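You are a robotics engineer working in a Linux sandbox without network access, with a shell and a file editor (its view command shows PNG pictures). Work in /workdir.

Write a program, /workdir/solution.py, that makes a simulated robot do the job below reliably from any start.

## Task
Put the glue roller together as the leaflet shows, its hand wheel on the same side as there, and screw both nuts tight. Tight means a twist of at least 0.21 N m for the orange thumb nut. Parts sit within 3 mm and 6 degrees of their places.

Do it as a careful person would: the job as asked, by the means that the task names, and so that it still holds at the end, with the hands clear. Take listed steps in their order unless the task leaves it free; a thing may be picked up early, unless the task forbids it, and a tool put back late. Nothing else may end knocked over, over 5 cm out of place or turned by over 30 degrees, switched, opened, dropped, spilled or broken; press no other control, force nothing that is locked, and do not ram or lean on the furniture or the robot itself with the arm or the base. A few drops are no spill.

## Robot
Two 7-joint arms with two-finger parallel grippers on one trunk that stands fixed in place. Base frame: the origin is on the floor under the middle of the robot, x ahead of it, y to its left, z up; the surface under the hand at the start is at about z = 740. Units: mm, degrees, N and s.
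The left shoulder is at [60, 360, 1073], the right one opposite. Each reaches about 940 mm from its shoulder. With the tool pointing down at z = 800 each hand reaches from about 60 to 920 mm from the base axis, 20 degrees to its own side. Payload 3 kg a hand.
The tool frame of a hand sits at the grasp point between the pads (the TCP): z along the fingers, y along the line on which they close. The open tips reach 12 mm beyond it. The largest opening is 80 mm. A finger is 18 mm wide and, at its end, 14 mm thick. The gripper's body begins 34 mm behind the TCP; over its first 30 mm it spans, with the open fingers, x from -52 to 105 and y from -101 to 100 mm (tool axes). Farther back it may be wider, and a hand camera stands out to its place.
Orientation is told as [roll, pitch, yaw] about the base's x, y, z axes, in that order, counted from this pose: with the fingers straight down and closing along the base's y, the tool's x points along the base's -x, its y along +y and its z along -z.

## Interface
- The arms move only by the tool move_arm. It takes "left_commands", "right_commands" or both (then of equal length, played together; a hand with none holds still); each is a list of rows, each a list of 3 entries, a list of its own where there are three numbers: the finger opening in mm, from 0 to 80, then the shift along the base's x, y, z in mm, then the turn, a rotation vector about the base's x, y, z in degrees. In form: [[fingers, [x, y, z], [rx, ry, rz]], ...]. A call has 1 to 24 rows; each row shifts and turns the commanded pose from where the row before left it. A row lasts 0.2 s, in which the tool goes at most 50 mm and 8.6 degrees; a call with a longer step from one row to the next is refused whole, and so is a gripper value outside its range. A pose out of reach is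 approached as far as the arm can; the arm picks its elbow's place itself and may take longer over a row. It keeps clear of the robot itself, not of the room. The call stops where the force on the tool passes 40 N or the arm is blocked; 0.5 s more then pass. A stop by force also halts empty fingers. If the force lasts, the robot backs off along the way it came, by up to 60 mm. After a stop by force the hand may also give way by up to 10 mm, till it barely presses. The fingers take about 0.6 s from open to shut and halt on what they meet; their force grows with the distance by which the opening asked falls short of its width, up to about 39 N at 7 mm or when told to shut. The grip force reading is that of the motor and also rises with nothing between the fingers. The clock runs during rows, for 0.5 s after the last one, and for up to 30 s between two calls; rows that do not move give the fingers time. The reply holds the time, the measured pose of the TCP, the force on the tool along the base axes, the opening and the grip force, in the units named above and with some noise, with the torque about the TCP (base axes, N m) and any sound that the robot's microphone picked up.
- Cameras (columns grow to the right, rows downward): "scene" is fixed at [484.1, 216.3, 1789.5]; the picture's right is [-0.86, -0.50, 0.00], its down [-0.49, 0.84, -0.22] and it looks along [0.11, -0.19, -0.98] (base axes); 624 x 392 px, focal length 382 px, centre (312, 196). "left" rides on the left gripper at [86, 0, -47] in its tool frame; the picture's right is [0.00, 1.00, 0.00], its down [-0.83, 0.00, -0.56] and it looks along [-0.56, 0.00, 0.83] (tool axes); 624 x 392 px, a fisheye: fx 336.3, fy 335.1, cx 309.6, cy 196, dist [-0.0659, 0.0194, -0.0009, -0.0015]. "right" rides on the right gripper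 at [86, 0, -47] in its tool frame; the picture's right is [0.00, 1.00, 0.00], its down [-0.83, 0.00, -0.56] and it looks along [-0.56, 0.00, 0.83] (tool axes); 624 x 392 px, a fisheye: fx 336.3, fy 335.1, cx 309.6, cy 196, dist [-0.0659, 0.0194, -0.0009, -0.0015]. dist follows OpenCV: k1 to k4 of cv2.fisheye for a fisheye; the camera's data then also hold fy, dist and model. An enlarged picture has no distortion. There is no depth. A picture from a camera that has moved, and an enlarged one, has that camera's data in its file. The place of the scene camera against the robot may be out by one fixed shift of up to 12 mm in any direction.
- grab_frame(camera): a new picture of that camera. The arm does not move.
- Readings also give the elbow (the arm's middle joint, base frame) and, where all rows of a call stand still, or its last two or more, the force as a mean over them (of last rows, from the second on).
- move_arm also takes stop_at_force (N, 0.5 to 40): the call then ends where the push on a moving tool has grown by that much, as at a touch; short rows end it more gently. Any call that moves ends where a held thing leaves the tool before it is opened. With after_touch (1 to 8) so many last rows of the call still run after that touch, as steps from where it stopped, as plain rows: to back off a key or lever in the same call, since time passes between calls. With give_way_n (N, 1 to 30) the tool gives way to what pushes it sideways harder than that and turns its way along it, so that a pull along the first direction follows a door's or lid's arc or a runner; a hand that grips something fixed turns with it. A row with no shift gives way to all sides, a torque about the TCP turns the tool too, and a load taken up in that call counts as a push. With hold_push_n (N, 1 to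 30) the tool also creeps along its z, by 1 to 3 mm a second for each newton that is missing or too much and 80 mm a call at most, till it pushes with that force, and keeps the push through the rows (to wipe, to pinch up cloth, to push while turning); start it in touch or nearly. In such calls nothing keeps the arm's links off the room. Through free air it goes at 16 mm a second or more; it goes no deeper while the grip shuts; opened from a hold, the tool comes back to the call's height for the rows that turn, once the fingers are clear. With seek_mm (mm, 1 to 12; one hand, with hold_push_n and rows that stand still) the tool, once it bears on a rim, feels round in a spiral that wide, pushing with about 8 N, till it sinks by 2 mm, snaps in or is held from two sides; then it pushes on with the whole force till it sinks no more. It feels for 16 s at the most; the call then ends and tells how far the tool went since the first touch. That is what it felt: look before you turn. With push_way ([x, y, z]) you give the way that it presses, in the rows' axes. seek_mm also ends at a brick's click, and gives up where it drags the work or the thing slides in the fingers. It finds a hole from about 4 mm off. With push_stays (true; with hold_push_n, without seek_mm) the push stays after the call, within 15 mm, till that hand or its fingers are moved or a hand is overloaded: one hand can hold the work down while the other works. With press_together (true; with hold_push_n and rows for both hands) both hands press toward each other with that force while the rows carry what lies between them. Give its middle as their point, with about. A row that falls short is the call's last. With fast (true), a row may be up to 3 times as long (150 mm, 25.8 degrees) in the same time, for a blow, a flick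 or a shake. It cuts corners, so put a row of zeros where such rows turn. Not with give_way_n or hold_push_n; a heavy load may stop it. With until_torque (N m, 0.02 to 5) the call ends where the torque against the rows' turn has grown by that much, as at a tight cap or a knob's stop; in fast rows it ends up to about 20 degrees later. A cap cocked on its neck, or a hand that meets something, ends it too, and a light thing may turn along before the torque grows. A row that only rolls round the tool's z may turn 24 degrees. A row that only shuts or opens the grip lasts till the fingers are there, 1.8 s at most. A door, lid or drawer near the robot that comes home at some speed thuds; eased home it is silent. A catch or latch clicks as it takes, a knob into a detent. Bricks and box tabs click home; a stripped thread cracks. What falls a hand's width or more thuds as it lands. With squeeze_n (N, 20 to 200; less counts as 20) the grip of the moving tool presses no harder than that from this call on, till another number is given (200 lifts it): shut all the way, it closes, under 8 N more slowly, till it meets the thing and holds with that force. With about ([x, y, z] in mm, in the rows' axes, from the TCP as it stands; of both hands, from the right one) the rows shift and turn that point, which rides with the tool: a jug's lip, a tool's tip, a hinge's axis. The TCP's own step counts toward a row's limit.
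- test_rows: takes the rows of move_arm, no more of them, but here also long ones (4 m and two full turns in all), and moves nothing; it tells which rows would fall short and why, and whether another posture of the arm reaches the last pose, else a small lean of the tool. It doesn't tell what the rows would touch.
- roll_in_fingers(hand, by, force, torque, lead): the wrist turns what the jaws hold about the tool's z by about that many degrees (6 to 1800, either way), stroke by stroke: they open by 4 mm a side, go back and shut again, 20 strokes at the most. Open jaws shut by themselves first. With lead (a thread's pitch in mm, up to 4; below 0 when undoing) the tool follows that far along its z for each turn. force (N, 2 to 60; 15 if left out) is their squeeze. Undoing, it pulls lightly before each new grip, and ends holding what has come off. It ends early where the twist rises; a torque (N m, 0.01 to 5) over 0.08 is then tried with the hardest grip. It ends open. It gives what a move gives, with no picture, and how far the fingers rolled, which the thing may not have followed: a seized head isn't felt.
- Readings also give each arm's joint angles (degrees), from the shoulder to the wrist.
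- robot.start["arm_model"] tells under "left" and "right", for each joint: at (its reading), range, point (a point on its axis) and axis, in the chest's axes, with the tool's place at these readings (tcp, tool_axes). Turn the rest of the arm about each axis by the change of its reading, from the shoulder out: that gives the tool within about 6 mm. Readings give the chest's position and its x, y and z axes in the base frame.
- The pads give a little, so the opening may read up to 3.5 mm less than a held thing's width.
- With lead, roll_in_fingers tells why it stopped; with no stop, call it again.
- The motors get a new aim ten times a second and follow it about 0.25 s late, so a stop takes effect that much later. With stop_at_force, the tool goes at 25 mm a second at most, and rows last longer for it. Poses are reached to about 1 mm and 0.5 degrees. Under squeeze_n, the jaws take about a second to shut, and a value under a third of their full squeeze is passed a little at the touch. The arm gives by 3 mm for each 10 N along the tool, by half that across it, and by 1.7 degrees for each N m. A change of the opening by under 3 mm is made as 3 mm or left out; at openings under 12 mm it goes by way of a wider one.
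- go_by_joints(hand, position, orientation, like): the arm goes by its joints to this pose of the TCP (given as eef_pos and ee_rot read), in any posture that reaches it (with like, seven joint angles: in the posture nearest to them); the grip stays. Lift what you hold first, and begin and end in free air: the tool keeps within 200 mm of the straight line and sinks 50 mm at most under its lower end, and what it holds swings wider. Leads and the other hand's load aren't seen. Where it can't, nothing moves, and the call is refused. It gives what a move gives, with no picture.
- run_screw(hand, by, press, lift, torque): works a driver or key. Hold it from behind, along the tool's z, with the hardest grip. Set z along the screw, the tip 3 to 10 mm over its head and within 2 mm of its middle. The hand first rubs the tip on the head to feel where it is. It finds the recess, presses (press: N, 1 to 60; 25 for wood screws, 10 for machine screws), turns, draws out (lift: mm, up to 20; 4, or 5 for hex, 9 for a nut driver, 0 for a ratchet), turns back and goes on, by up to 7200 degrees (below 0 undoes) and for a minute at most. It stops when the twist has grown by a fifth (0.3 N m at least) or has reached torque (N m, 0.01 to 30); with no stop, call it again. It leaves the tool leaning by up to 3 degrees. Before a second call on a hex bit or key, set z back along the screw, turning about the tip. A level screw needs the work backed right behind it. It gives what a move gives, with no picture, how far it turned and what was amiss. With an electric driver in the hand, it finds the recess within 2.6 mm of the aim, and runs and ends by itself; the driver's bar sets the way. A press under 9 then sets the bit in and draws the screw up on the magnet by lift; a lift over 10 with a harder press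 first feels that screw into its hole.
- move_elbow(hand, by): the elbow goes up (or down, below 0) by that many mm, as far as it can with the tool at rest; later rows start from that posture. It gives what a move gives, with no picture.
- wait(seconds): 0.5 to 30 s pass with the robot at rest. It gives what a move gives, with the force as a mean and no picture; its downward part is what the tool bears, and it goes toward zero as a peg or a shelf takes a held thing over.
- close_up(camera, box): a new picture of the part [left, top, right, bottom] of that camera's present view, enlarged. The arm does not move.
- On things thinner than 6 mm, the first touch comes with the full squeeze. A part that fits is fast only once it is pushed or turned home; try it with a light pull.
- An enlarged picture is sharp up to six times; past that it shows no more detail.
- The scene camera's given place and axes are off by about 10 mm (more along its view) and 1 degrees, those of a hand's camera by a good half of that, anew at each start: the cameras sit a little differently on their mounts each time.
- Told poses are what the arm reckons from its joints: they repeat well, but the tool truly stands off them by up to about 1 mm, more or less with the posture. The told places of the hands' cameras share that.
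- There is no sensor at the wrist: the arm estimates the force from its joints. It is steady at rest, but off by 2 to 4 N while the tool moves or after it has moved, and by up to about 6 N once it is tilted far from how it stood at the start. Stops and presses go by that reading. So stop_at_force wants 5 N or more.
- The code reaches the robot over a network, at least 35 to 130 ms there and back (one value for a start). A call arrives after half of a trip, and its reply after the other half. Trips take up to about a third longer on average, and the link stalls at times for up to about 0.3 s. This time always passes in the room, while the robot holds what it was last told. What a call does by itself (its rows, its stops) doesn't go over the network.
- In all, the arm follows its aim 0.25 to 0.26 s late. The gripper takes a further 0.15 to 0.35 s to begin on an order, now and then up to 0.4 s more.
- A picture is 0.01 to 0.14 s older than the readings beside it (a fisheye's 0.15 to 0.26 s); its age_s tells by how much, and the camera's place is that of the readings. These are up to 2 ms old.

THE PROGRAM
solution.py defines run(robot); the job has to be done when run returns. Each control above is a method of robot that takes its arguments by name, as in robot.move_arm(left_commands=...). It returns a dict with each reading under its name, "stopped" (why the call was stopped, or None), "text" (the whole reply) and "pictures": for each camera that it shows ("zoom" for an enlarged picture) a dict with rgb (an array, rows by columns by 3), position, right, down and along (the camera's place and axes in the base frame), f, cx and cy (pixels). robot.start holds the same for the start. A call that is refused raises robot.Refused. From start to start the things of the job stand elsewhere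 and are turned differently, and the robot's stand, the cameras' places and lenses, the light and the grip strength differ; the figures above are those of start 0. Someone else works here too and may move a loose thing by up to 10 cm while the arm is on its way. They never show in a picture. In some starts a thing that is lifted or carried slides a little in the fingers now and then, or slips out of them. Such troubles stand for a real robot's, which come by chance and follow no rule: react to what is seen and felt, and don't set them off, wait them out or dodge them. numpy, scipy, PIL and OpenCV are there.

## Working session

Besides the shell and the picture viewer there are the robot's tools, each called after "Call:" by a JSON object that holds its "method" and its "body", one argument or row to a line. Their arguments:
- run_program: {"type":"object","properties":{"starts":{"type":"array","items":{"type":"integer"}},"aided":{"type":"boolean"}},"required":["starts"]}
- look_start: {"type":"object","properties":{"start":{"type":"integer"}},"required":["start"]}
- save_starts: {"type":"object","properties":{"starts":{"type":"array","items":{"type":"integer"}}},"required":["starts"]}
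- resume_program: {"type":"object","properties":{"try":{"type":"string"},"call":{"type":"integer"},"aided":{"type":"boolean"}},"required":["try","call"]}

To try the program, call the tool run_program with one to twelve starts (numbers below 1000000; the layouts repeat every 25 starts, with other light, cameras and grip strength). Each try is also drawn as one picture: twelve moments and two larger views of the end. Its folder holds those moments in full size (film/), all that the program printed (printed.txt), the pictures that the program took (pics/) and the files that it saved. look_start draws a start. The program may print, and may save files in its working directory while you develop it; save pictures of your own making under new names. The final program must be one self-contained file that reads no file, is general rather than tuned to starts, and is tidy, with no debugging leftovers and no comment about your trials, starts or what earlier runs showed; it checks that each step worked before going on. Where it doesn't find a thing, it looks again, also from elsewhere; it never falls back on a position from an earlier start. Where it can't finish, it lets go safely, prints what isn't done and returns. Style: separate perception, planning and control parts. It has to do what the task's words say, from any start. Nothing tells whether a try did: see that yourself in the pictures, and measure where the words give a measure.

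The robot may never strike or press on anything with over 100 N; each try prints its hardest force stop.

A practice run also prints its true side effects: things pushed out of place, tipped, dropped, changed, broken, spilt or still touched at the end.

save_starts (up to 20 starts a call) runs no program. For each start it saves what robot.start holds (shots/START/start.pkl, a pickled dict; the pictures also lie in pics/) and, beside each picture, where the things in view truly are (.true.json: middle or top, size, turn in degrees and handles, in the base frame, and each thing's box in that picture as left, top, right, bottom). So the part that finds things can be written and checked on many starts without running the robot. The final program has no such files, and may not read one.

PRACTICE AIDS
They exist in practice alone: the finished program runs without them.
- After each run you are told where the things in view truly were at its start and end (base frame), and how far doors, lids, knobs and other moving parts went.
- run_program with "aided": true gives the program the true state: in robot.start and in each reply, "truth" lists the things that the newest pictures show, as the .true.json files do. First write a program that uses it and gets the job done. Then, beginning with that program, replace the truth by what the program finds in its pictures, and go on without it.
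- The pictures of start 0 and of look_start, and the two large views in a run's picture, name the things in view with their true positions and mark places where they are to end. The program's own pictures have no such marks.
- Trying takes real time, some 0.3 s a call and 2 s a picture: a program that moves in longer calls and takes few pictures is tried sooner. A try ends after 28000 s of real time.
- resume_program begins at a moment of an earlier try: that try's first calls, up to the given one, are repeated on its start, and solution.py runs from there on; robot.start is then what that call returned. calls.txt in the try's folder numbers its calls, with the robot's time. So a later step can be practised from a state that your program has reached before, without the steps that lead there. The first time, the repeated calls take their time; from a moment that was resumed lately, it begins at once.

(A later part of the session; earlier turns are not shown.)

View /workdir/tmp/a.png

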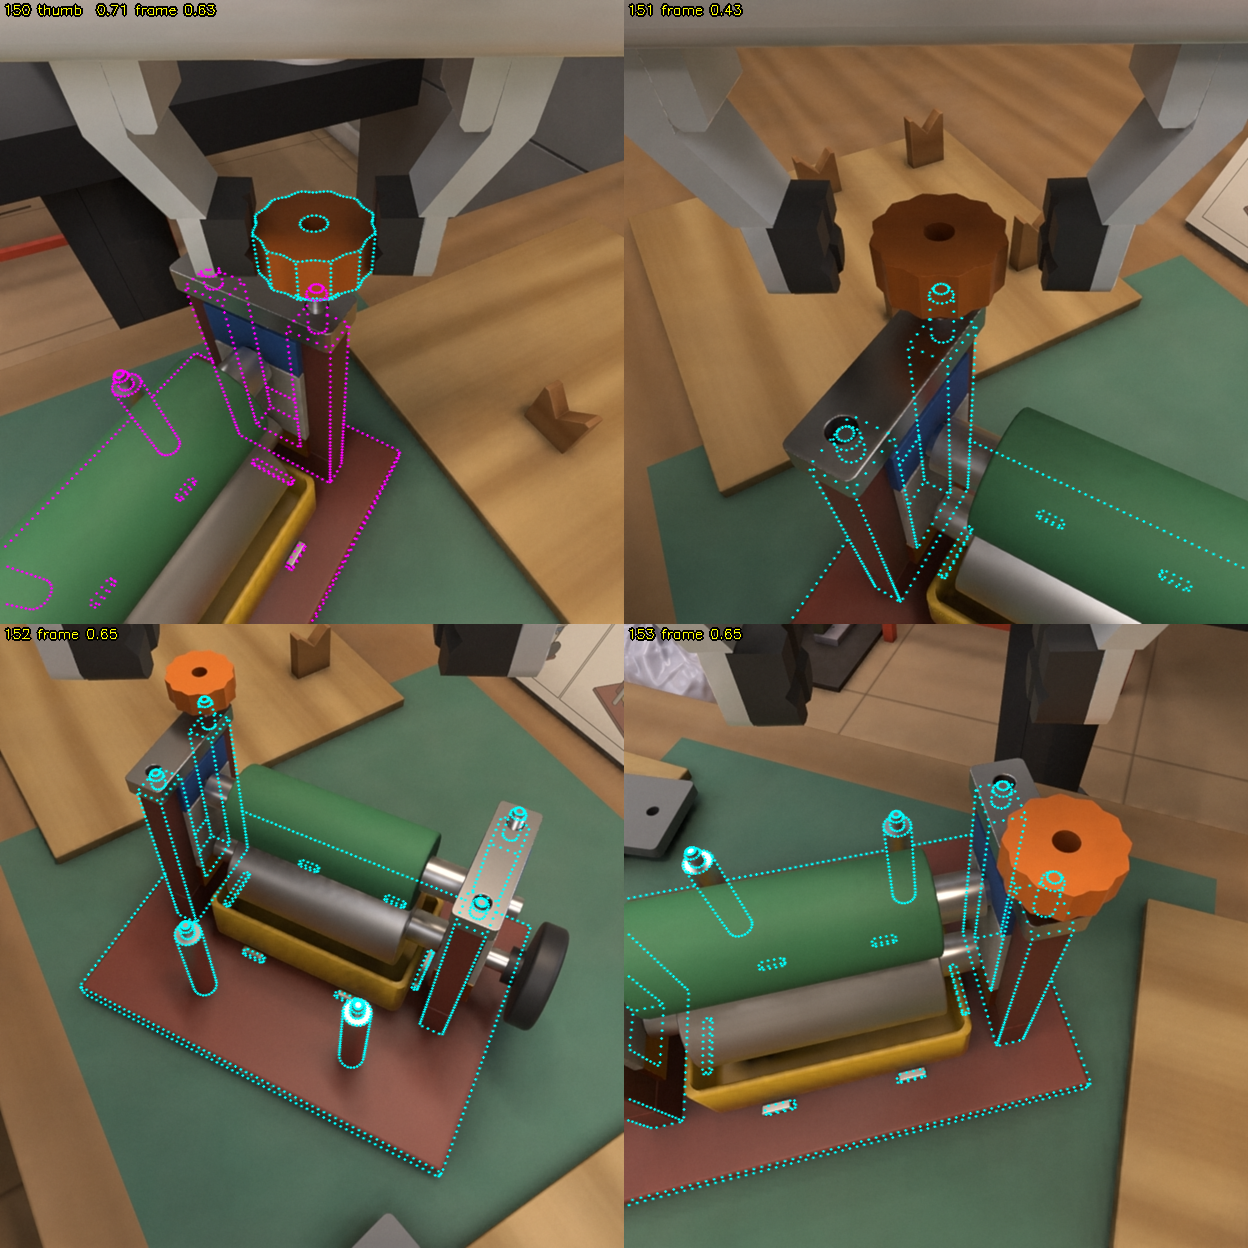

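```bash
cd /workdir && awk '/STATE step4/{f=1} /STATE step5/{f=0} f{print}' runs/033_start24/log.txt | grep -v "search frame\|fit frame\|calibrated\|best frame" | cut -c1-200 | head -90
```

```text
[667 1115s r715] STATE step4
[667 1115s r716] take nylon bearing [837.4 -18.9 761.5] right w36 tcp[10.4  0.  13.9] lean 20 open 54 cost 3.0+1.6
[675 1135s r722]   best nylon bearing p[149] 0.89 seen 1.00 tint 1.00 [837.9 -18.9 761.7] [  -0.1   -0.2 -169.2] n1 moved [-0.5  0.1  0.2] [-0.1 -0.2 -0. ]
[679 1141s r725] take -> gap 35.6 F[ 0.4 -0.6  1.4] M[0.3 0.1 0.2] tcp[10.4 -0.1 13.9]
[683 1145s r727]   best nylon bearing p[150] 0.92 seen 0.96 tint 1.00 [837.2 -18.8 801.5] [  -0.1   -0.2 -169.3] n1 moved [0.2 0.2 0.3] [ 0.1 -0.3 -0.1]
[683 1145s r727] pick_up -> gap 35.6 F[-0.2 -1.6 -1.6] M[0.2 0.  0.1] tcp[10.3 -0.2 13.5] [-0.1 20.5  0.1] x[-1.  -0.2  0. ]
[683 1145s r727] put_down nylon bearing
[689 1161s r736] lower -> 15.0 left 0.8 F[ 0.7 -1.2  1.6]
[691 1164s r738] put_down -> [ 721.1 -181.7  821.3]
[694 1169s r741] patches grey 702,-186 a504 | white 713,-189 a1198
[694 1169s r741] patches 
[700 1177s r745]   search nylon bearing p[152, 153] 0.77 seen 1.00 tint 0.93 [ 721.1 -192.   769.4] [ -0.    0.  -90.2] 
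[700 1177s r746] take nylon bearing [ 721.1 -192.   769.5] right w19 tcp[ 0.   6.  19.8] lean 0 open 37 cost 0.8+0.4
[707 1192s r752]   best nylon bearing p[154] 0.84 seen 1.00 tint 0.80 [ 721.4 -191.9  769.6] [ -0.3   0.  -90.1] n1 moved [-0.1  0.3  0.1] [-0.3  0.   0. ]
[711 1197s r755] take -> gap 18.7 F[ 0.1 -0.2 -0.1] M[0.2 0.2 0.1] tcp[ 0.8  6.4 19.4]
[715 1201s r759]   best nylon bearing p[155] 0.79 seen 1.00 tint 0.90 [ 721.1 -192.8  810.3] [  0.1   0.1 -90. ] n1 moved [ 1.  -0.1  0.2] [ 0.1 -0.   0.1]
[715 1201s r759] pick_up -> gap 18.7 F[-0.3 -1.4 -2.3] M[0.5 0.2 0.3] tcp[-0.3  6.5 19.2] [  0.    0.  -90.1] x[-0. -1. -0.]
[719 1208s r766]   best nylon bearing p[156] 0.69 seen 0.98 tint 1.00 [712.5 -33.1 916.6] [ -0.   -0.1 117.4] n1 moved [-0.1  0.  -0. ] [-0.  0.  0.]
[719 1208s r766] misfit -> [  0.2   0.3 -38.6] [-0.1 -0.2 -0.4]
[723 1212s r770]   best nylon bearing p[157] 0.69 seen 0.98 tint 1.00 [712.7 -32.8 877.9] [ -0.1   0.3 116.9] n1 moved [-0.1  0.1  0. ] [0.1 0.  0. ]
[723 1212s r770] misfit -> [-0.1  0.  -0. ] [0.1 0.3 0. ]
[723 1212s r770] line_up -> nylon bearing lean 0 fall 0.0 open 29 cost 1.2 depth 64.0
[726 1220s r775] lower -> 64.0 left 0.2 F[ 1.4 -1.8  0.6]
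[731 1226s r779]   best nylon bearing p[158] 0.75 seen 0.75 tint 0.83 [712.4 -32.6 813.7] [ -0.    0.3 -63.5] n14 moved [ 0.2 -0.3  0.3] [ 0.1  0.3 -0.5]
[731 1226s r779] inspect -> nylon bearing True
```

```bash
cd /workdir && cat src/32_grasps.py
```

```text
# ======================================================================================
# Planning: a grasp that suits both the place where a part lies and the place where it goes
# ======================================================================================
PAD = np.array([(x, 0, z) for x in np.arange(-8.5, 9) for z in np.arange(-4.5, FINGER_TIP)])
CAMERA_PLACE = np.array([86.0, 0.0, -47.0])
HOVER = 40.0
AMPLE_ROOM = 5.0
NEAR_EDGE = 545.0
EASY_REACH, FULL_REACH = 750.0, 815.0


@dataclass(eq=False)
class Grasp:
    """The tool's pose in the part's frame, the part's width there, and a cost for how unsure the hold is."""
    tool: np.ndarray
    width: float
    cost: float = 0.0
    rough: bool = False

    def squared(self):
        """The same grasp with the pads flat on the part's faces, as they are once they press."""
        across, point = self.tool[:3, 1], self.tool[:3, 3]
        return Grasp(pose(point) @ align(across, np.round(across)) @ pose(-point) @ self.tool, self.width)


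@dataclass(eq=False)
class Site:
    """The poses that a part has or may get, their costs, and what the hand has to allow for there."""
    poses: np.ndarray
    obstacles: Obstacles
    spares: tuple
    costs: np.ndarray = 0.0
    falls: tuple = (0.0,)
    most_lean: float = 65.0
    least_room: float = 1.2


@dataclass(eq=False)
class Stance:
    """How the hand takes a part or lets it go: the part's resting pose, and the fingers' opening."""
    cost: float
    tool: np.ndarray
    rest: np.ndarray
    opening: float
    fall: float


@dataclass(eq=False)
class Transfer:
    cost: float
    arm: "Arm"
    grasp: Grasp
    take: Stance
    leave: Stance


@lru_cache(maxsize=None)
def grasps_of(kind):
    grasps = []
    for grip in kind.grips:
        flips = (1,) if any(apply(twin, grip.axis) @ grip.axis < -0.99 for twin in kind.twins) else (1, -1)
        boxes = np.array(grip.boxes, float)
        low, high = boxes[:, 0].min(0), boxes[:, 1].max(0)
        width = (high - low) @ grip.axis
        hand = hand_solids(width + 4, width + 4)
        for angle, offset, bite, flip in itertools.product(grip.angles, grip.offsets, grip.bites, flips):
            along, across = apply(turn(grip.axis, angle), -EX if grip.axis[2] else -EZ), flip * grip.axis
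            through = (low + high) / 2 + offset * np.cross(grip.axis, along)
            slanted = np.abs(along) > 1e-6
            entry = ((np.where(along > 0, low, high) - through)[slanted] / along[slanted]).max()
            tool = pose(through + (entry + bite - FINGER_TIP) * along,
                        np.array([np.cross(across, along), across, along]).T)
            pad = apply(tool, PAD)
            within = (pad[:, None] >= boxes[:, 0]) & (pad[:, None] <= boxes[:, 1]) | (grip.axis > 0)
            contact = pad[within.all(2).any(1)]
            cloud = apply(inverse(tool), kind.shape.solids.cloud)
            from_camera = np.linalg.norm(cloud - CAMERA_PLACE, axis=1).min()
            if len(contact) >= 30 and hand.clearance(cloud, 2) > 1 and (from_camera > 20 or kind.stands):
                lever = np.cross(contact.mean(0) - kind.balance * EX, EZ) @ grip.axis
                grasps.append(Grasp(tool, width, 150 / len(contact) + (kind.weight * lever / 60) ** 2
                                    + abs(offset) / 40 + (25 / from_camera) ** 2))
    return grasps


def rough_grasps(thing):
    """Grasps from any side, to which a small part turns itself: for fishing it out of a tight spot."""
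    corners, grasps = apply(thing.pose, thing.solids.corners) - thing.centre, []
    for yaw, lean, bite in itertools.product(range(0, 360, 10), range(-48, 49, 12), (6, 10, 15)):
        tool = turn(EZ, yaw) @ turn(EY, lean) @ DOWN
        across, up = corners @ tool[:3, 1], corners[:, 2]
        tips = max(up.max() - bite, up.min() + 1.5) - apply(tool, PAD)[:, 2].min()
        tool[:3, 3] = thing.centre + (across.min() + across.max()) / 2 * tool[:3, 1] + tips * EZ
        if np.ptp(across) < FULL_OPENING - 7:
            grasps.append(Grasp(inverse(thing.pose) @ tool, np.ptp(across), np.ptp(across) / 8 + 15 / bite, True))
    return grasps


def backed_off(tool, by):
    """The pose that far back, on the steepest line that runs along the pads."""
    across = tool[:3, 1]
    return pose(by * unit(EZ - across[2] * across)) @ tool


def rough_costs(arm, site, grasps):
    """For each grasp and each of a site's poses: what the arm's posture and the hand's lean cost."""
    tools = site.poses[None] @ np.array([grasp.tool for grasp in grasps])[:, None]
    leans = np.degrees(np.arccos(np.clip(-tools[..., 2, 2], -1, 1)))
    costs, able = np.full(leans.shape, np.inf), leans < site.most_lean
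    heights = tools[able][:, 2] @ np.insert(hand_solids(0, 0).corners, 3, 1, axis=1).T
    able[able] = heights.min(1, initial=np.inf) > TABLE_TOP
    costs[able] = arm.kinematics.postures(tools[able]).cost + (leans[able] / 30) ** 2
    return costs + site.costs


def best_stance(arm, site, grasp, rough, bound=np.inf):
    """The cheapest way, under the bound, for the hand to come to or leave a site with this grasp."""
    def hand(spare):
        return hand_solids(round(grasp.width), round(min(grasp.width + spare, FULL_OPENING)))

    extras = sorted((fall / 12 + 8 / spare, fall, spare) for fall in site.falls for spare in site.spares)
    best = None
    for k in np.argsort(rough)[:14]:
        lowest_tool = site.poses[k] @ grasp.tool
        if rough[k] + extras[0][0] >= bound or site.obstacles.room(
                hand(min(site.spares)), shift(z=max(site.falls)) @ lowest_tool, 2) < site.least_room:
            continue
        for extra, fall, spare in extras:
            if rough[k] + extra < bound:
                tool, bodies = shift(z=fall) @ lowest_tool, [(hand(spare), np.eye(4))]
                way = [tool, backed_off(tool, 12), backed_off(tool, HOVER), raised(backed_off(tool, HOVER), bodies)]
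                room = site.obstacles.way_room(arm.kinematics, way, bodies, AMPLE_ROOM)
                cost = rough[k] + extra + 4 / room - 4 / AMPLE_ROOM if room >= site.least_room else np.inf
                if cost < bound:
                    best, bound = Stance(cost, tool, site.poses[k], min(grasp.width + spare, FULL_OPENING), fall), cost
    return best


def plan_leaving(arm, grasp, target):
    """How to leave a part that is held already; it seldom sits quite as planned, so less room has to do."""
    return best_stance(arm, replace(target, least_room=0.4), grasp, rough_costs(arm, target, [grasp])[0])


def plan_transfer(arms, grasps, source, target):
    """The best arm and grasp to take a part from one site to another, or None."""
    options = []
    for arm in arms if grasps else ():
        here, there = rough_costs(arm, source, grasps), rough_costs(arm, target, grasps)
        options += [(grasp.cost + a.min() + b.min(), arm, grasp, a, b) for grasp, a, b in zip(grasps, here, there)]
    best, bound = None, np.inf
    for floor, arm, grasp, here, there in sorted(options, key=lambda option: option[0]):
        if floor + 1 >= bound:
            break
        take = best_stance(arm, source, grasp, here, bound - grasp.cost - there.min())
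        leave = take and best_stance(arm, target, grasp, there, bound - grasp.cost - take.cost)
        if leave:
            best = Transfer(grasp.cost + take.cost + leave.cost, arm, grasp, take, leave)
            bound = 0.95 * best.cost
    return best


def plan_stroke(arm, obstacles):
    """Poses for a clockwise turn of the hand, in small steps, that passes through its present pose."""
    for back in (50, 75, 25, 100, 0):
        stroke = [arm.aim @ turn(EZ, angle - back) for angle in range(0, 105, 5)]
        if obstacles.way_room(arm.kinematics, stroke[::2], [(hand_solids(28, 44), np.eye(4))], 2) > 0:
            return stroke
    return None


def lying_site(thing, others):
    return Site(thing.pose @ np.array(thing.kind.twins), Obstacles(others), (18, 12, 7))


def seat_site(step, frame, others):
    return Site(frame.pose @ step.seat @ np.array(step.kind.twins), Obstacles(others), (10, 6),
                falls=tuple(np.unique(np.linspace(0, step.fall, 7))), most_lean=4.0 if step.kind is NUT else 50.0)


class Relief:
    """The table from above: how high things stand on it."""
    CELL, LOW, HIGH = 2.0, np.array([400.0, -700.0]), np.array([1200.0, 700.0])

    def __init__(self, things):
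        self.heights = np.zeros(((self.HIGH - self.LOW) / self.CELL).astype(int), np.float32)
        bodies = [apply(thing.pose, body) for thing in things for body in thing.solids.bodies]
        for body in sorted(bodies, key=lambda body: body[:, 2].max()):
            outline = cv2.convexHull(np.stack(self.cells(body)[::-1], -1))
            cv2.fillConvexPoly(self.heights, outline, float(body[:, 2].max() - TABLE_TOP))
        self.heights[:int((NEAR_EDGE - self.LOW[0]) / self.CELL)] = -1

    def keep_between(self, things):
        """Trust the table's top only between these things, which stand on it."""
        corners = np.vstack([apply(thing.pose, thing.solids.corners) for thing in things])
        between = cv2.fillConvexPoly(np.zeros(self.heights.shape, np.uint8),
                                     cv2.convexHull(np.stack(self.cells(corners)[::-1], -1)), 1)
        self.heights[between == 0] = -1

    def cells(self, points):
        index = np.clip(np.round((points[..., :2] - self.LOW) / self.CELL), 0, np.array(self.heights.shape) - 1)
        return tuple(np.moveaxis(index.astype(np.int32), -1, 0))

    def margins(self, free):
        """For each cell, the distance to the nearest one that is not free."""
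        return self.CELL * cv2.distanceTransform(free.astype(np.uint8), cv2.DIST_L2, 5)


def free_spots(radius, others, shoulder):
    """A few level places with room for that radius, within reach of that shoulder, and the cost of each."""
    relief = Relief(others)
    relief.keep_between([other for other in others if other.kind.stands])
    spots = np.array([(*spot, TABLE_TOP) for spot in grid((NEAR_EDGE, -500), (860, 500), 12)])
    cells, costs = relief.cells(spots), np.full(len(spots), np.inf)
    for level in (0, BOARD_THICKNESS):
        spare = relief.margins(np.abs(relief.heights - level) < 0.5)[cells] - 0.8 * radius
        spots[spare > 0, 2], costs[spare > 0] = TABLE_TOP + level, 8 / spare[spare > 0]
    for height, wanted in ((12, 45), (60, 110)):
        costs += 3 * np.maximum(1 - (relief.margins(relief.heights < height)[cells] - radius) / wanted, 0)
    costs += np.maximum(np.linalg.norm(spots[:, :2] - shoulder[:2], axis=1) - 720, 0) / 12
    chosen = []
    for k in np.argsort(costs)[:np.isfinite(costs).sum()]:
        if len(chosen) < 6 and all(np.linalg.norm(spots[k] - spots[other]) > 55 for other in chosen):
            chosen.append(k)
    return [(spots[k], costs[k]) for k in chosen]


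def ways_to_rest(kind):
    """Groups of turns, best first: upright, tipped so that the part rights itself, on a side, or nearly so."""
    def tipped(place, share):
        size = np.ptp(apply(place, kind.shape.solids.corners), axis=0)
        tips = share * np.degrees(np.arctan2(size[:2], size[2]))
        return [turn(axis, side * tip) @ place for axis, tip in zip((EY, EX), tips) for side in (-1, 1)]

    level = np.eye(4)
    if kind.rolls:
        return [[level]]
    sides = [align(up, EZ) for up in (EX, -EX, EY, -EY) if np.abs(up) @ kind.shape.solids.high < 31]
    return [[level], tipped(level, 0.45), tipped(level, 0.8), sides,
            [place for side in sides for place in tipped(side, 0.5)]]


def resting_sites(kind, groups, others, shoulder, falls=(0.0, 3.0)):
    """For each group of turns, the free places where a part may be put down like that."""
    shape, obstacles = kind.shape, Obstacles(others)
    spots = free_spots(min(shape.radius, 62), others, shoulder)
    for turns in groups:
        poses, costs = [], []
        for (spot, cost), tilt, yaw in itertools.product(spots, turns, range(0, 360, 30)):
            place = turn(EZ, yaw) @ pose(rotation=tilt[:3, :3]) @ pose(-shape.centre)
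            place = pose(spot - EZ * apply(place, shape.solids.corners)[:, 2].min()) @ place
            if not kind.rolls or obstacles.room(shape.solids, shift(z=8) @ place, 8) > 7:
                poses.append(place)
                costs.append(cost)
        if poses:
            yield Site(np.array(poses), obstacles, (10, 6), np.array(costs), falls)


def plan_restaging(arms, thing, others, shoulder):
    """A transfer that turns a part toward upright, else one that brings it to a freer place; and its site."""
    kind, source = thing.kind, lying_site(thing, others)
    options = [(grasps_of(kind), ways_to_rest(kind) + [[thing.pose]]), (rough_grasps(thing), [[thing.pose]])]
    for grasps, groups in options:
        for site in resting_sites(kind, groups, others, shoulder):
            if transfer := plan_transfer(arms, grasps, source, site):
                return transfer, site
    return None


def ways_into_the_open(thing, obstacles, shoulder):
    """Level moves that take a part away from tall things, or nearer to the arm, best first."""
    relief = Relief(obstacles.things)
    margins = relief.margins((relief.heights >= 0) & (relief.heights < 12))

    def merit(move):
        spot = thing.centre + move
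        return min(margins[relief.cells(spot)], 80) - max(np.linalg.norm((spot - shoulder)[:2]) - EASY_REACH, 0)

    def room(move):
        return obstacles.firm.room(thing.solids, pose(move + 3 * EZ) @ thing.pose, 2)

    least, present, moves = room(np.zeros(3)) - 1, merit(np.zeros(3)), []
    for x, y in circle((0, 0), 10, 24):
        moves += itertools.takewhile(lambda move: room(move) > least, np.arange(1, 9)[:, None] * (x, y, 0))
    return sorted((move for move in moves if merit(move) > present + 5), key=merit, reverse=True)


def plan_raking(arms, thing, others, shoulder):
    """An arm, the pose in which its shut fingers press on a part, and the move that draws the part out."""
    obstacles, bodies = Obstacles(others), [(hand_solids(0, 0), np.eye(4))]
    top = np.r_[thing.centre[:2], apply(thing.pose, thing.solids.corners)[:, 2].max()]
    stances = []
    for lean, yaw, arm in itertools.product((0, -15, 15, -30, 30, -42, 42, -52, 52), range(0, 360, 15), arms):
        tool = pose(top) @ turn(EZ, yaw) @ turn(EY, lean) @ DOWN @ shift(9 * np.sign(lean), 0, -FINGER_TIP)
        way = [shift(z=-2) @ tool, shift(z=15) @ tool, raised(tool, bodies)]
        if obstacles.way_room(arm.kinematics, way, bodies, 3) > 2:
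            stances.append((arm, tool))
    for move, (arm, tool) in itertools.product(ways_into_the_open(thing, obstacles, shoulder)[:40], stances[:25]):
        way = [pose(share * move - 2 * EZ) @ tool for share in (1, 0.75, 0.5, 0.25)]
        if obstacles.way_room(arm.kinematics, [raised(way[0], bodies)] + way, bodies, 3) > 2:
            return arm, tool, move
    return None


def refuges(arm, others):
    """Sites for getting rid of a held part, best first; a roller goes back to where it lay."""
    kind, shoulder = arm.load.kind, arm.kinematics.shoulder
    origin = [Site(arm.origin @ np.array(kind.twins), Obstacles(others), (10, 6), falls=(0.0, 3.0))]
    yield from origin * kind.rolls
    yield from resting_sites(kind, ways_to_rest(kind), others, shoulder)
    yield from origin
    yield from resting_sites(kind, [[DOWN @ inverse(arm.grasp.tool)]], others, shoulder, (0.0, 4.0, 8.0, 16.0))
```

```bash
cd /workdir && awk '/STATE step3/{f=1} /STATE step4/{f=0} f{print}' runs/033_start24/log.txt | grep -v "search frame\|fit frame\|calibrated\|best frame\|patches" | cut -c1-200 | head -70; awk '$1>=436 && $1<=458' runs/033_start24/moves.txt | cut -c1-250
```

```text
[414 673s r443] STATE step3
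[414 673s r445] take nylon bearing [ 846.1 -324.1  766.4] right w19 tcp[  0.  -11.9 -15.2] lean 0 open 37 cost 0.8+1.0
[421 691s r451]   best nylon bearing p[106] 0.85 seen 1.00 tint 1.00 [ 845.8 -324.   766.5] [-160.2   -0.1   90.7] n1 moved [ 0.1 -0.2 -0. ] [-0.3  0.1 -0.1]
[425 697s r453] take -> gap 18.9 F[-0.8 -1.7 -1.2] M[0.4 0.  0.1] tcp[ -0.8 -11.7 -14.9]
[429 700s r456]   best nylon bearing p[107] 0.82 seen 0.96 tint 1.00 [ 845.5 -324.1  807.6] [-157.1    0.1   90.6] n1 moved [-0.6 -0.5 -0.5] [ 3.1  0.  -0. ]
[429 700s r456] pick_up -> gap 18.9 F[ 2.2 -1.  -2.9] M[ 0.2  0.4 -0. ] tcp[ -0.2 -11.9 -13.8] [114.5 114.5 -23.5] x[-0.  1. -0.]
[432 708s r462]   best nylon bearing p[108] 0.84 seen 1.00 tint 0.97 [647.9  94.8 916.2] [-179.9   -0.4  117.1] n1 moved [ 0.  -0.2 -0. ] [ 0.  0. -0.]
[432 708s r463] misfit -> [ -0.9   1.  -38.6] [-0.3 -0.2 -0.1]
[436 713s r466]   best nylon bearing p[109] 0.81 seen 0.95 tint 0.77 [646.5  96.7 877.6] [179.9   0.  117.1] n1 moved [ 0.   0.4 -0. ] [ 0.   0.1 -0. ]
[436 713s r466] misfit -> [ 0.9 -0.8  0.1] [ 0.   0.2 -0.1]
[440 715s r469]   best nylon bearing p[110] 0.80 seen 0.95 tint 0.77 [647.4  96.3 877.3] [179.9   0.1 117.1] n1 moved [ 0.   0.6 -0. ] [ 0. -0. -0.]
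[440 715s r469] misfit -> [ 0.1 -0.2  0.2] [ 0.   0.2 -0.1]
[440 715s r469] line_up -> nylon bearing lean 23 fall 3.3 open 29 cost 4.0 depth 60.5
[443 722s r475] lower -> 60.5 left 2.3 F[ 0.4 -1.6  1.4]
[447 729s r482]   best nylon bearing p[111] 0.82 seen 1.00 tint 0.80 [648.3  96.5 915.7] [-179.7    0.1  117.1] n1 moved [0. 1. 1.] [ 0.4  0.  -0. ]
[447 729s r482] misfit -> [ -1.   -0.7 -38.1] [ 0.3 -0.2 -0.1]
[451 733s r486]   best nylon bearing p[112] 0.82 seen 0.99 tint 0.83 [647.6  95.9 877.5] [-179.9   -0.4  117.1] n1 moved [-0. -0.  0.] [-0.   0.1 -0. ]
[451 733s r486] misfit -> [-0.4 -0.2 -0.1] [-0.2 -0.3 -0.1]
[451 733s r486] line_up -> nylon bearing lean 23 fall 3.3 open 29 cost 4.0 depth 60.7
[454 740s r493] lower -> 60.7 left 3.0 F[ 1.6 -0.9  1.7]
Setback: the nylon bearing can't go in as it is held.
[457 747s r500] put_down nylon bearing
[464 763s r515] lower -> 15.0 left 0.0 F[ 0.8 -3.   0.8]
[466 766s r517] put_down -> [ 717.3 -186.2  829.9]
[491 812s r540]   search nylon bearing p[117, 118] 0.73 seen 1.00 tint 1.00 [ 718.8 -189.2  765.9] [-89.9   0.1  30.7] 
[491 812s r541] take nylon bearing [ 718.8 -189.2  766. ] left w19 tcp[  0.   16.7 -14. ] lean 40 open 37 cost 0.7+4.2
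[499 834s r549]   best nylon bearing p[119] 0.74 seen 1.00 tint 1.00 [ 718.3 -190.3  766.5] [89.8  0.1 30.8] n1 moved [-1.1  0.5  0.7] [-0.2  0.1 -0.1]
[503 840s r551] take -> gap 18.9 F[0.5 0.3 0.3] M[0.2 0.  0.1] tcp[  0.   16.8 -13.9]
[507 844s r555]   best nylon bearing p[120] 0.68 seen 1.00 tint 0.87 [ 718.3 -190.1  806.1] [89.5 -0.  30.9] n1 moved [-0.   0.6  0. ] [-0.5  0.1  0.1]
[507 844s r555] pick_up -> gap 18.9 F[-1.   0.3 -0.2] M[ 0.1 -0.1  0.1] tcp[  0.1  16.4 -13.7] [-97.2 -97.2 -46. ] x[0.9 0.5 0. ]
Setback: the nylon bearing can't go in as it is held.
[507 844s r555] put_down nylon bearing
[514 862s r567] STOPPED move_arm stopped in row 5 (left hand): touch
[515 863s r568] STOPPED move_arm stopped in row 3 (left hand): touch
[515 863s r568] lower -> 15.0 left -0.1 F[-0.6 -0.2  0.8]
[517 866s r569] put_down -> [611.9 266.8 823.3]
[541 905s r588]   search nylon bearing p[125, 126] 0.79 seen 1.00 tint 0.78 [611.4 252.7 766. ] [ 90.   -0.  179.9] 
[541 905s r589] take nylon bearing [611.4 252.7 766. ] left w19 tcp[  0.   16.7 -14. ] lean 40 open 37 cost 0.7+2.2
[547 917s r594]   best nylon bearing p[127] 0.81 seen 1.00 tint 0.53 [611.5 252.5 766.5] [89.8  0.  -0.1] n1 moved [0.1 0.5 0.2] [-0.2 -0.  -0. ]
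[551 922s r597] take -> gap 18.9 F[-0.9  0.7  0.1] M[ 0.1 -0.   0.1] tcp[  0.1  16.  -15. ]
[555 926s r602]   best nylon bearing p[128] 0.63 seen 1.00 tint 0.17 [611.1 252.1 806.8] [89.8  0.3 -0.2] n1 moved [-0.1  0.3 -0. ] [-0.2 -0.1 -0.3]
[555 926s r602] pick_up -> gap 18.9 F[-1.3  0.5 -0.8] M[ 0. -0.  0.] tcp[  0.1  15.8 -14.9] [-97.1 -97.5 -45.5] x[ 1. -0. -0.]
Setback: the nylon bearing can't go in as it is held.
[555 926s r602] put_down nylon bearing
[562 940s r614] STOPPED move_arm stopped in row 5 (left hand): touch
[563 941s r615] lower -> 15.0 left -0.1 F[-0.7  1.2  5.5]
[565 945s r617] put_down -> [611.4 268.  819.9]
[586 983s r635]   search nylon bearing p[133, 134] 0.79 seen 1.00 tint 0.73 [611.5 252.9 766. ] [90.  -0.   0.1] 
[586 983s r636] take nylon bearing [611.5 252.9 766. ] left w19 tcp[  0.   16.7 -14. ] lean 40 open 37 cost 0.7+2.2
[591 995s r641]   best nylon bearing p[135] 0.81 seen 1.00 tint 0.53 [611.4 252.8 766.5] [89.8  0.1  0.1] n1 moved [-0.1  0.5  0.1] [-0.2 -0.  -0.1]
[595 1001s r643] take -> gap 18.9 F[-0.9  0.3  0.6] M[ 0.2 -0.   0.1] tcp[  0.5  16.7 -13.8]
[599 1004s r647]   best nylon bearing p[136] 0.67 seen 0.99 tint 0.13 [611.8 253.1 806. ] [89.9  0.1 -0.1] n1 moved [ 0.3  0.4 -0.1] [-0.2 -0.2  0.1]
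[599 1004s r647] pick_up -> gap 18.9 F[-1.2  1.2 -0.6] M[-0.   0.   0.1] tcp[  0.2  16.3 -13.6] [-97.3 -97.  -45.7] x[ 1. -0. -0.]
Setback: the nylon bearing can't go in as it is held.
[599 1004s r647] put_down nylon bearing
[605 1018s r656] STOPPED move_arm stopped in row 5 (left hand): touch
[606 1019s r657] lower -> 15.0 left 0.0 F[-1.4 -0.5  4.4]
[608 1022s r659] put_down -> [611.9 266.7 820.3]
[633 1066s r680]   search nylon bearing p[141, 142] 0.75 seen 1.00 tint 0.97 [611.8 253.1 766.5] [  90.   -0. -180.] 
[633 1066s r680] take nylon bearing [611.8 253.1 766. ] left w19 tcp[  0.   16.7 -14. ] lean 40 open 37 cost 0.7+2.2
[638 1076s r685]   best nylon bearing p[143] 0.81 seen 1.00 tint 0.53 [611.8 252.7 766.4] [89.8  0.1  0.1] n1 moved [0.1 0.4 0.4] [-0.2  0.  -0.1]
[642 1081s r688] take -> gap 18.9 F[-0.9 -0.9  0.7] M[0.1 0.1 0.1] tcp[  0.6  16.  -14.3]
[646 1085s r692]   best nylon bearing p[144] 0.65 seen 1.00 tint 0.17 [612.5 253.1 806.3] [89.8  0.1 -0. ] n1 moved [ 0.5  0.2 -0.6] [-0.2 -0.1  0.1]
[646 1085s r692] pick_up -> gap 18.9 F[-0.3  0.6 -1. ] M[ 0.  -0.1  0.1] tcp[  0.1  15.9 -13.6] [-97.7 -97.4 -45.4] x[ 1. -0. -0.]
[651 1094s r700]   best nylon bearing p[145] 0.73 seen 1.00 tint 1.00 [647.   94.5 917.3] [-179.9    0.1  -62.7] n1 moved [-0.  -0.  -0.3] [-0.  -0.1  0.1]
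[651 1094s r700] misfit -> [ -0.2   0.1 -39.8] [-0.2  0.   0.2]
[655 1098s r703]   best nylon bearing p[146] 0.75 seen 1.00 tint 1.00 [646.7  94.4 877.6] [-179.7    0.1  -62.8] n1 moved [ 0.  -0.1 -0.4] [ 0.1 -0.1  0.1]
[655 1098s r703] misfit -> [0.2 0.7 1.1] [-0.1  0.  -0. ]
[659 1101s r705]   best nylon bearing p[147] 0.73 seen 1.00 tint 1.00 [647.3  95.6 878.6] [-179.9   -0.   -62.7] n1 moved [ 0.   0.  -0.4] [-0.  -0.   0.1]
[659 1101s r705] misfit -> [ 0.1 -0.5 -0.3] [-0.1  0.  -0. ]
437 r 1 [ 0.9 -0.8  0.1] [ 0.   0.2 -0.1] open 0 {} | at [636.4  90.2 891.1] lag [ 0.1  0.7 -0.7] [ 0.2 -0.1  0.3] F [-0.3 -2.1 -2. ] M [0.4 0.2 0.2] 0.25 gap 18.9 q [ 47  37 -10 102   1  19  13] 
438 r 1 [0. 0. 0.] [0. 0. 0.] open 0 {'stop_at_force': 12.0} | at [636.4  90.1 891. ] lag [ 0.1  0.6 -0.8] [ 0.2 -0.1  0.3] F [-0.3 -2.1 -2. ] M [0.4 0.2 0.2] 0.25 gap 18.9 q [ 47  37 -10 102   1  19  13] 
441 r 8 [ 0.  0. -7.] [ 0. -0. -0.] open 0 {'stop_at_force': 7.0} | at [635.9  89.6 886.5] lag [-0.4  0.1  1.7] [ 0.2 -0.1  0.4] F [-1.8 -3.5  1.6] M [0.4 0.2 0.2] 0.2 gap 18.9 q [ 47  37  -9 102   1  18  13] 
442 r 13 [ -0.2   0.4 -50.5] [ 0. -0. -0.] open 0 {'stop_at_force': 14.0} | at [636.5  89.5 835.3] lag [ 0.4 -0.4  1. ] [0.1 0.1 0.2] F [ 2.  -2.1  0.8] M [0.2 0.3 0.3] 0.28 gap 18.9 q [ 46  43  -9 101   1  14  13] 
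443 r 3 [ 0.  0. -3.] [ 0. -0. -0.] open 0 {'stop_at_force': 14.0} | at [636.6  89.6 832.8] lag [ 0.5 -0.3  1.5] [0.1 0.1 0.3] F [ 0.4 -1.6  1.4] M [0.1 0.4 0.2] 0.19 gap 18.9 q [ 46  43  -8 101   1  14  13] 
444 r 20 [ 0.3  0.2 59.7] [ 0.2 -0.1  0.3] open 0 {'stop_at_force': 20.0} | at [636.2  90.4 890.4] lag [-0.2  0.3 -0.6] [-0.  0.  0.] F [ 0.2 -2.   0.9] M [0.2 0.2 0.1] 0.15 gap 18.9 q [ 47  37  -9 102   0  19  13] 
445 r 3 [ 0.3 -0.3 39.9] [ 0.   0.1 -0. ] open 0 {} | at [636.8  90.  930.3] lag [ 0.3 -0.1  0. ] [-0.  -0.1  0. ] F [ 0.2 -2.6 -1.8] M [0.3 0.  0.3] 0.33 gap 18.9 q [ 47  32 -10 102   0  23  13] 
448 r 1 [-1.1 -0.7  0. ] [ 0.3 -0.2 -0.1] open 0 {} | at [636.5  88.6 930.4] lag [ 1.1 -0.8  0.1] [0.4 0.1 0.1] F [ 0.1 -2.4 -2.2] M [0.4 0.  0.2] 0.21 gap 18.9 q [ 46  32  -9 103   0  22  12] 
449 r 8 [  0.    0.  -38.2] [-0. -0.  0.] open 0 {'stop_at_force': 12.0} | at [636.1  89.3 892.2] lag [ 0.7 -0.1  0.1] [0.1 0.1 0.2] F [ 0.6 -0.8  0.1] M [0.1 0.3 0.2] 0.17 gap 18.9 q [ 46  36  -9 102   0  18  13] 
452 r 8 [ 0.  0. -7.] [-0.  0.  0.] open 0 {'stop_at_force': 9.5} | at [636.1  89.2 885. ] lag [ 0.7 -0.2 -0.1] [0.1 0.1 0.2] F [ 0.  -0.4 -1.3] M [0.1 0.  0.2] 0.19 gap 18.9 q [ 46  37  -8 102   0  18  13] 
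453 r 13 [ -0.3   0.7 -50.7] [ 0. -0.  0.] open 0 {'stop_at_force': 14.0} | at [636.4  90.2 837. ] lag [1.3 0.1 2.6] [0.  0.3 0.1] F [ 2.7 -1.8  1.1] M [0.2 0.2 0.3] 0.33 gap 18.9 q [ 46  43  -8 101   1  14  13] 
454 r 4 [ 0.  0. -3.] [-0.  0.  0.] open 0 {'stop_at_force': 14.0} | at [636.4  90.  834.7] lag [ 1.3 -0.1  3.3] [0.1 0.3 0.1] F [ 1.6 -0.9  1.7] M [0.1 0.1 0.2] 0.23 gap 18.9 q [ 45  43  -8 101   1  14  13] 
455 r 21 [ 1.  -0.7 61. ] [0.1 0.1 0.2] open 0 {'stop_at_force': 20.0} | at [636.4  89.3 892.6] lag [ 0.3 -0.1  0.2] [ 0. -0. -0.] F [ 0.1 -1.1 -1.6] M [0.1 0.1 0. ] 0.02 gap 18.9 q [ 47  36 -10 102   2  19  12] 
458 r 16 [  80.5 -275.3   45.8] [-78.   18.5  74.1] open 0 {} | at [ 716.7 -186.4  938.8] lag [-0.3 -0.5  0.4] [-0.2  0.3 -0.1] F [ 0.8 -2.6 -4. ] M [-0.   0.3  0.1] 0.11 gap 18.9 q [ 39  32 -18 100 -41  52 -70] 
```

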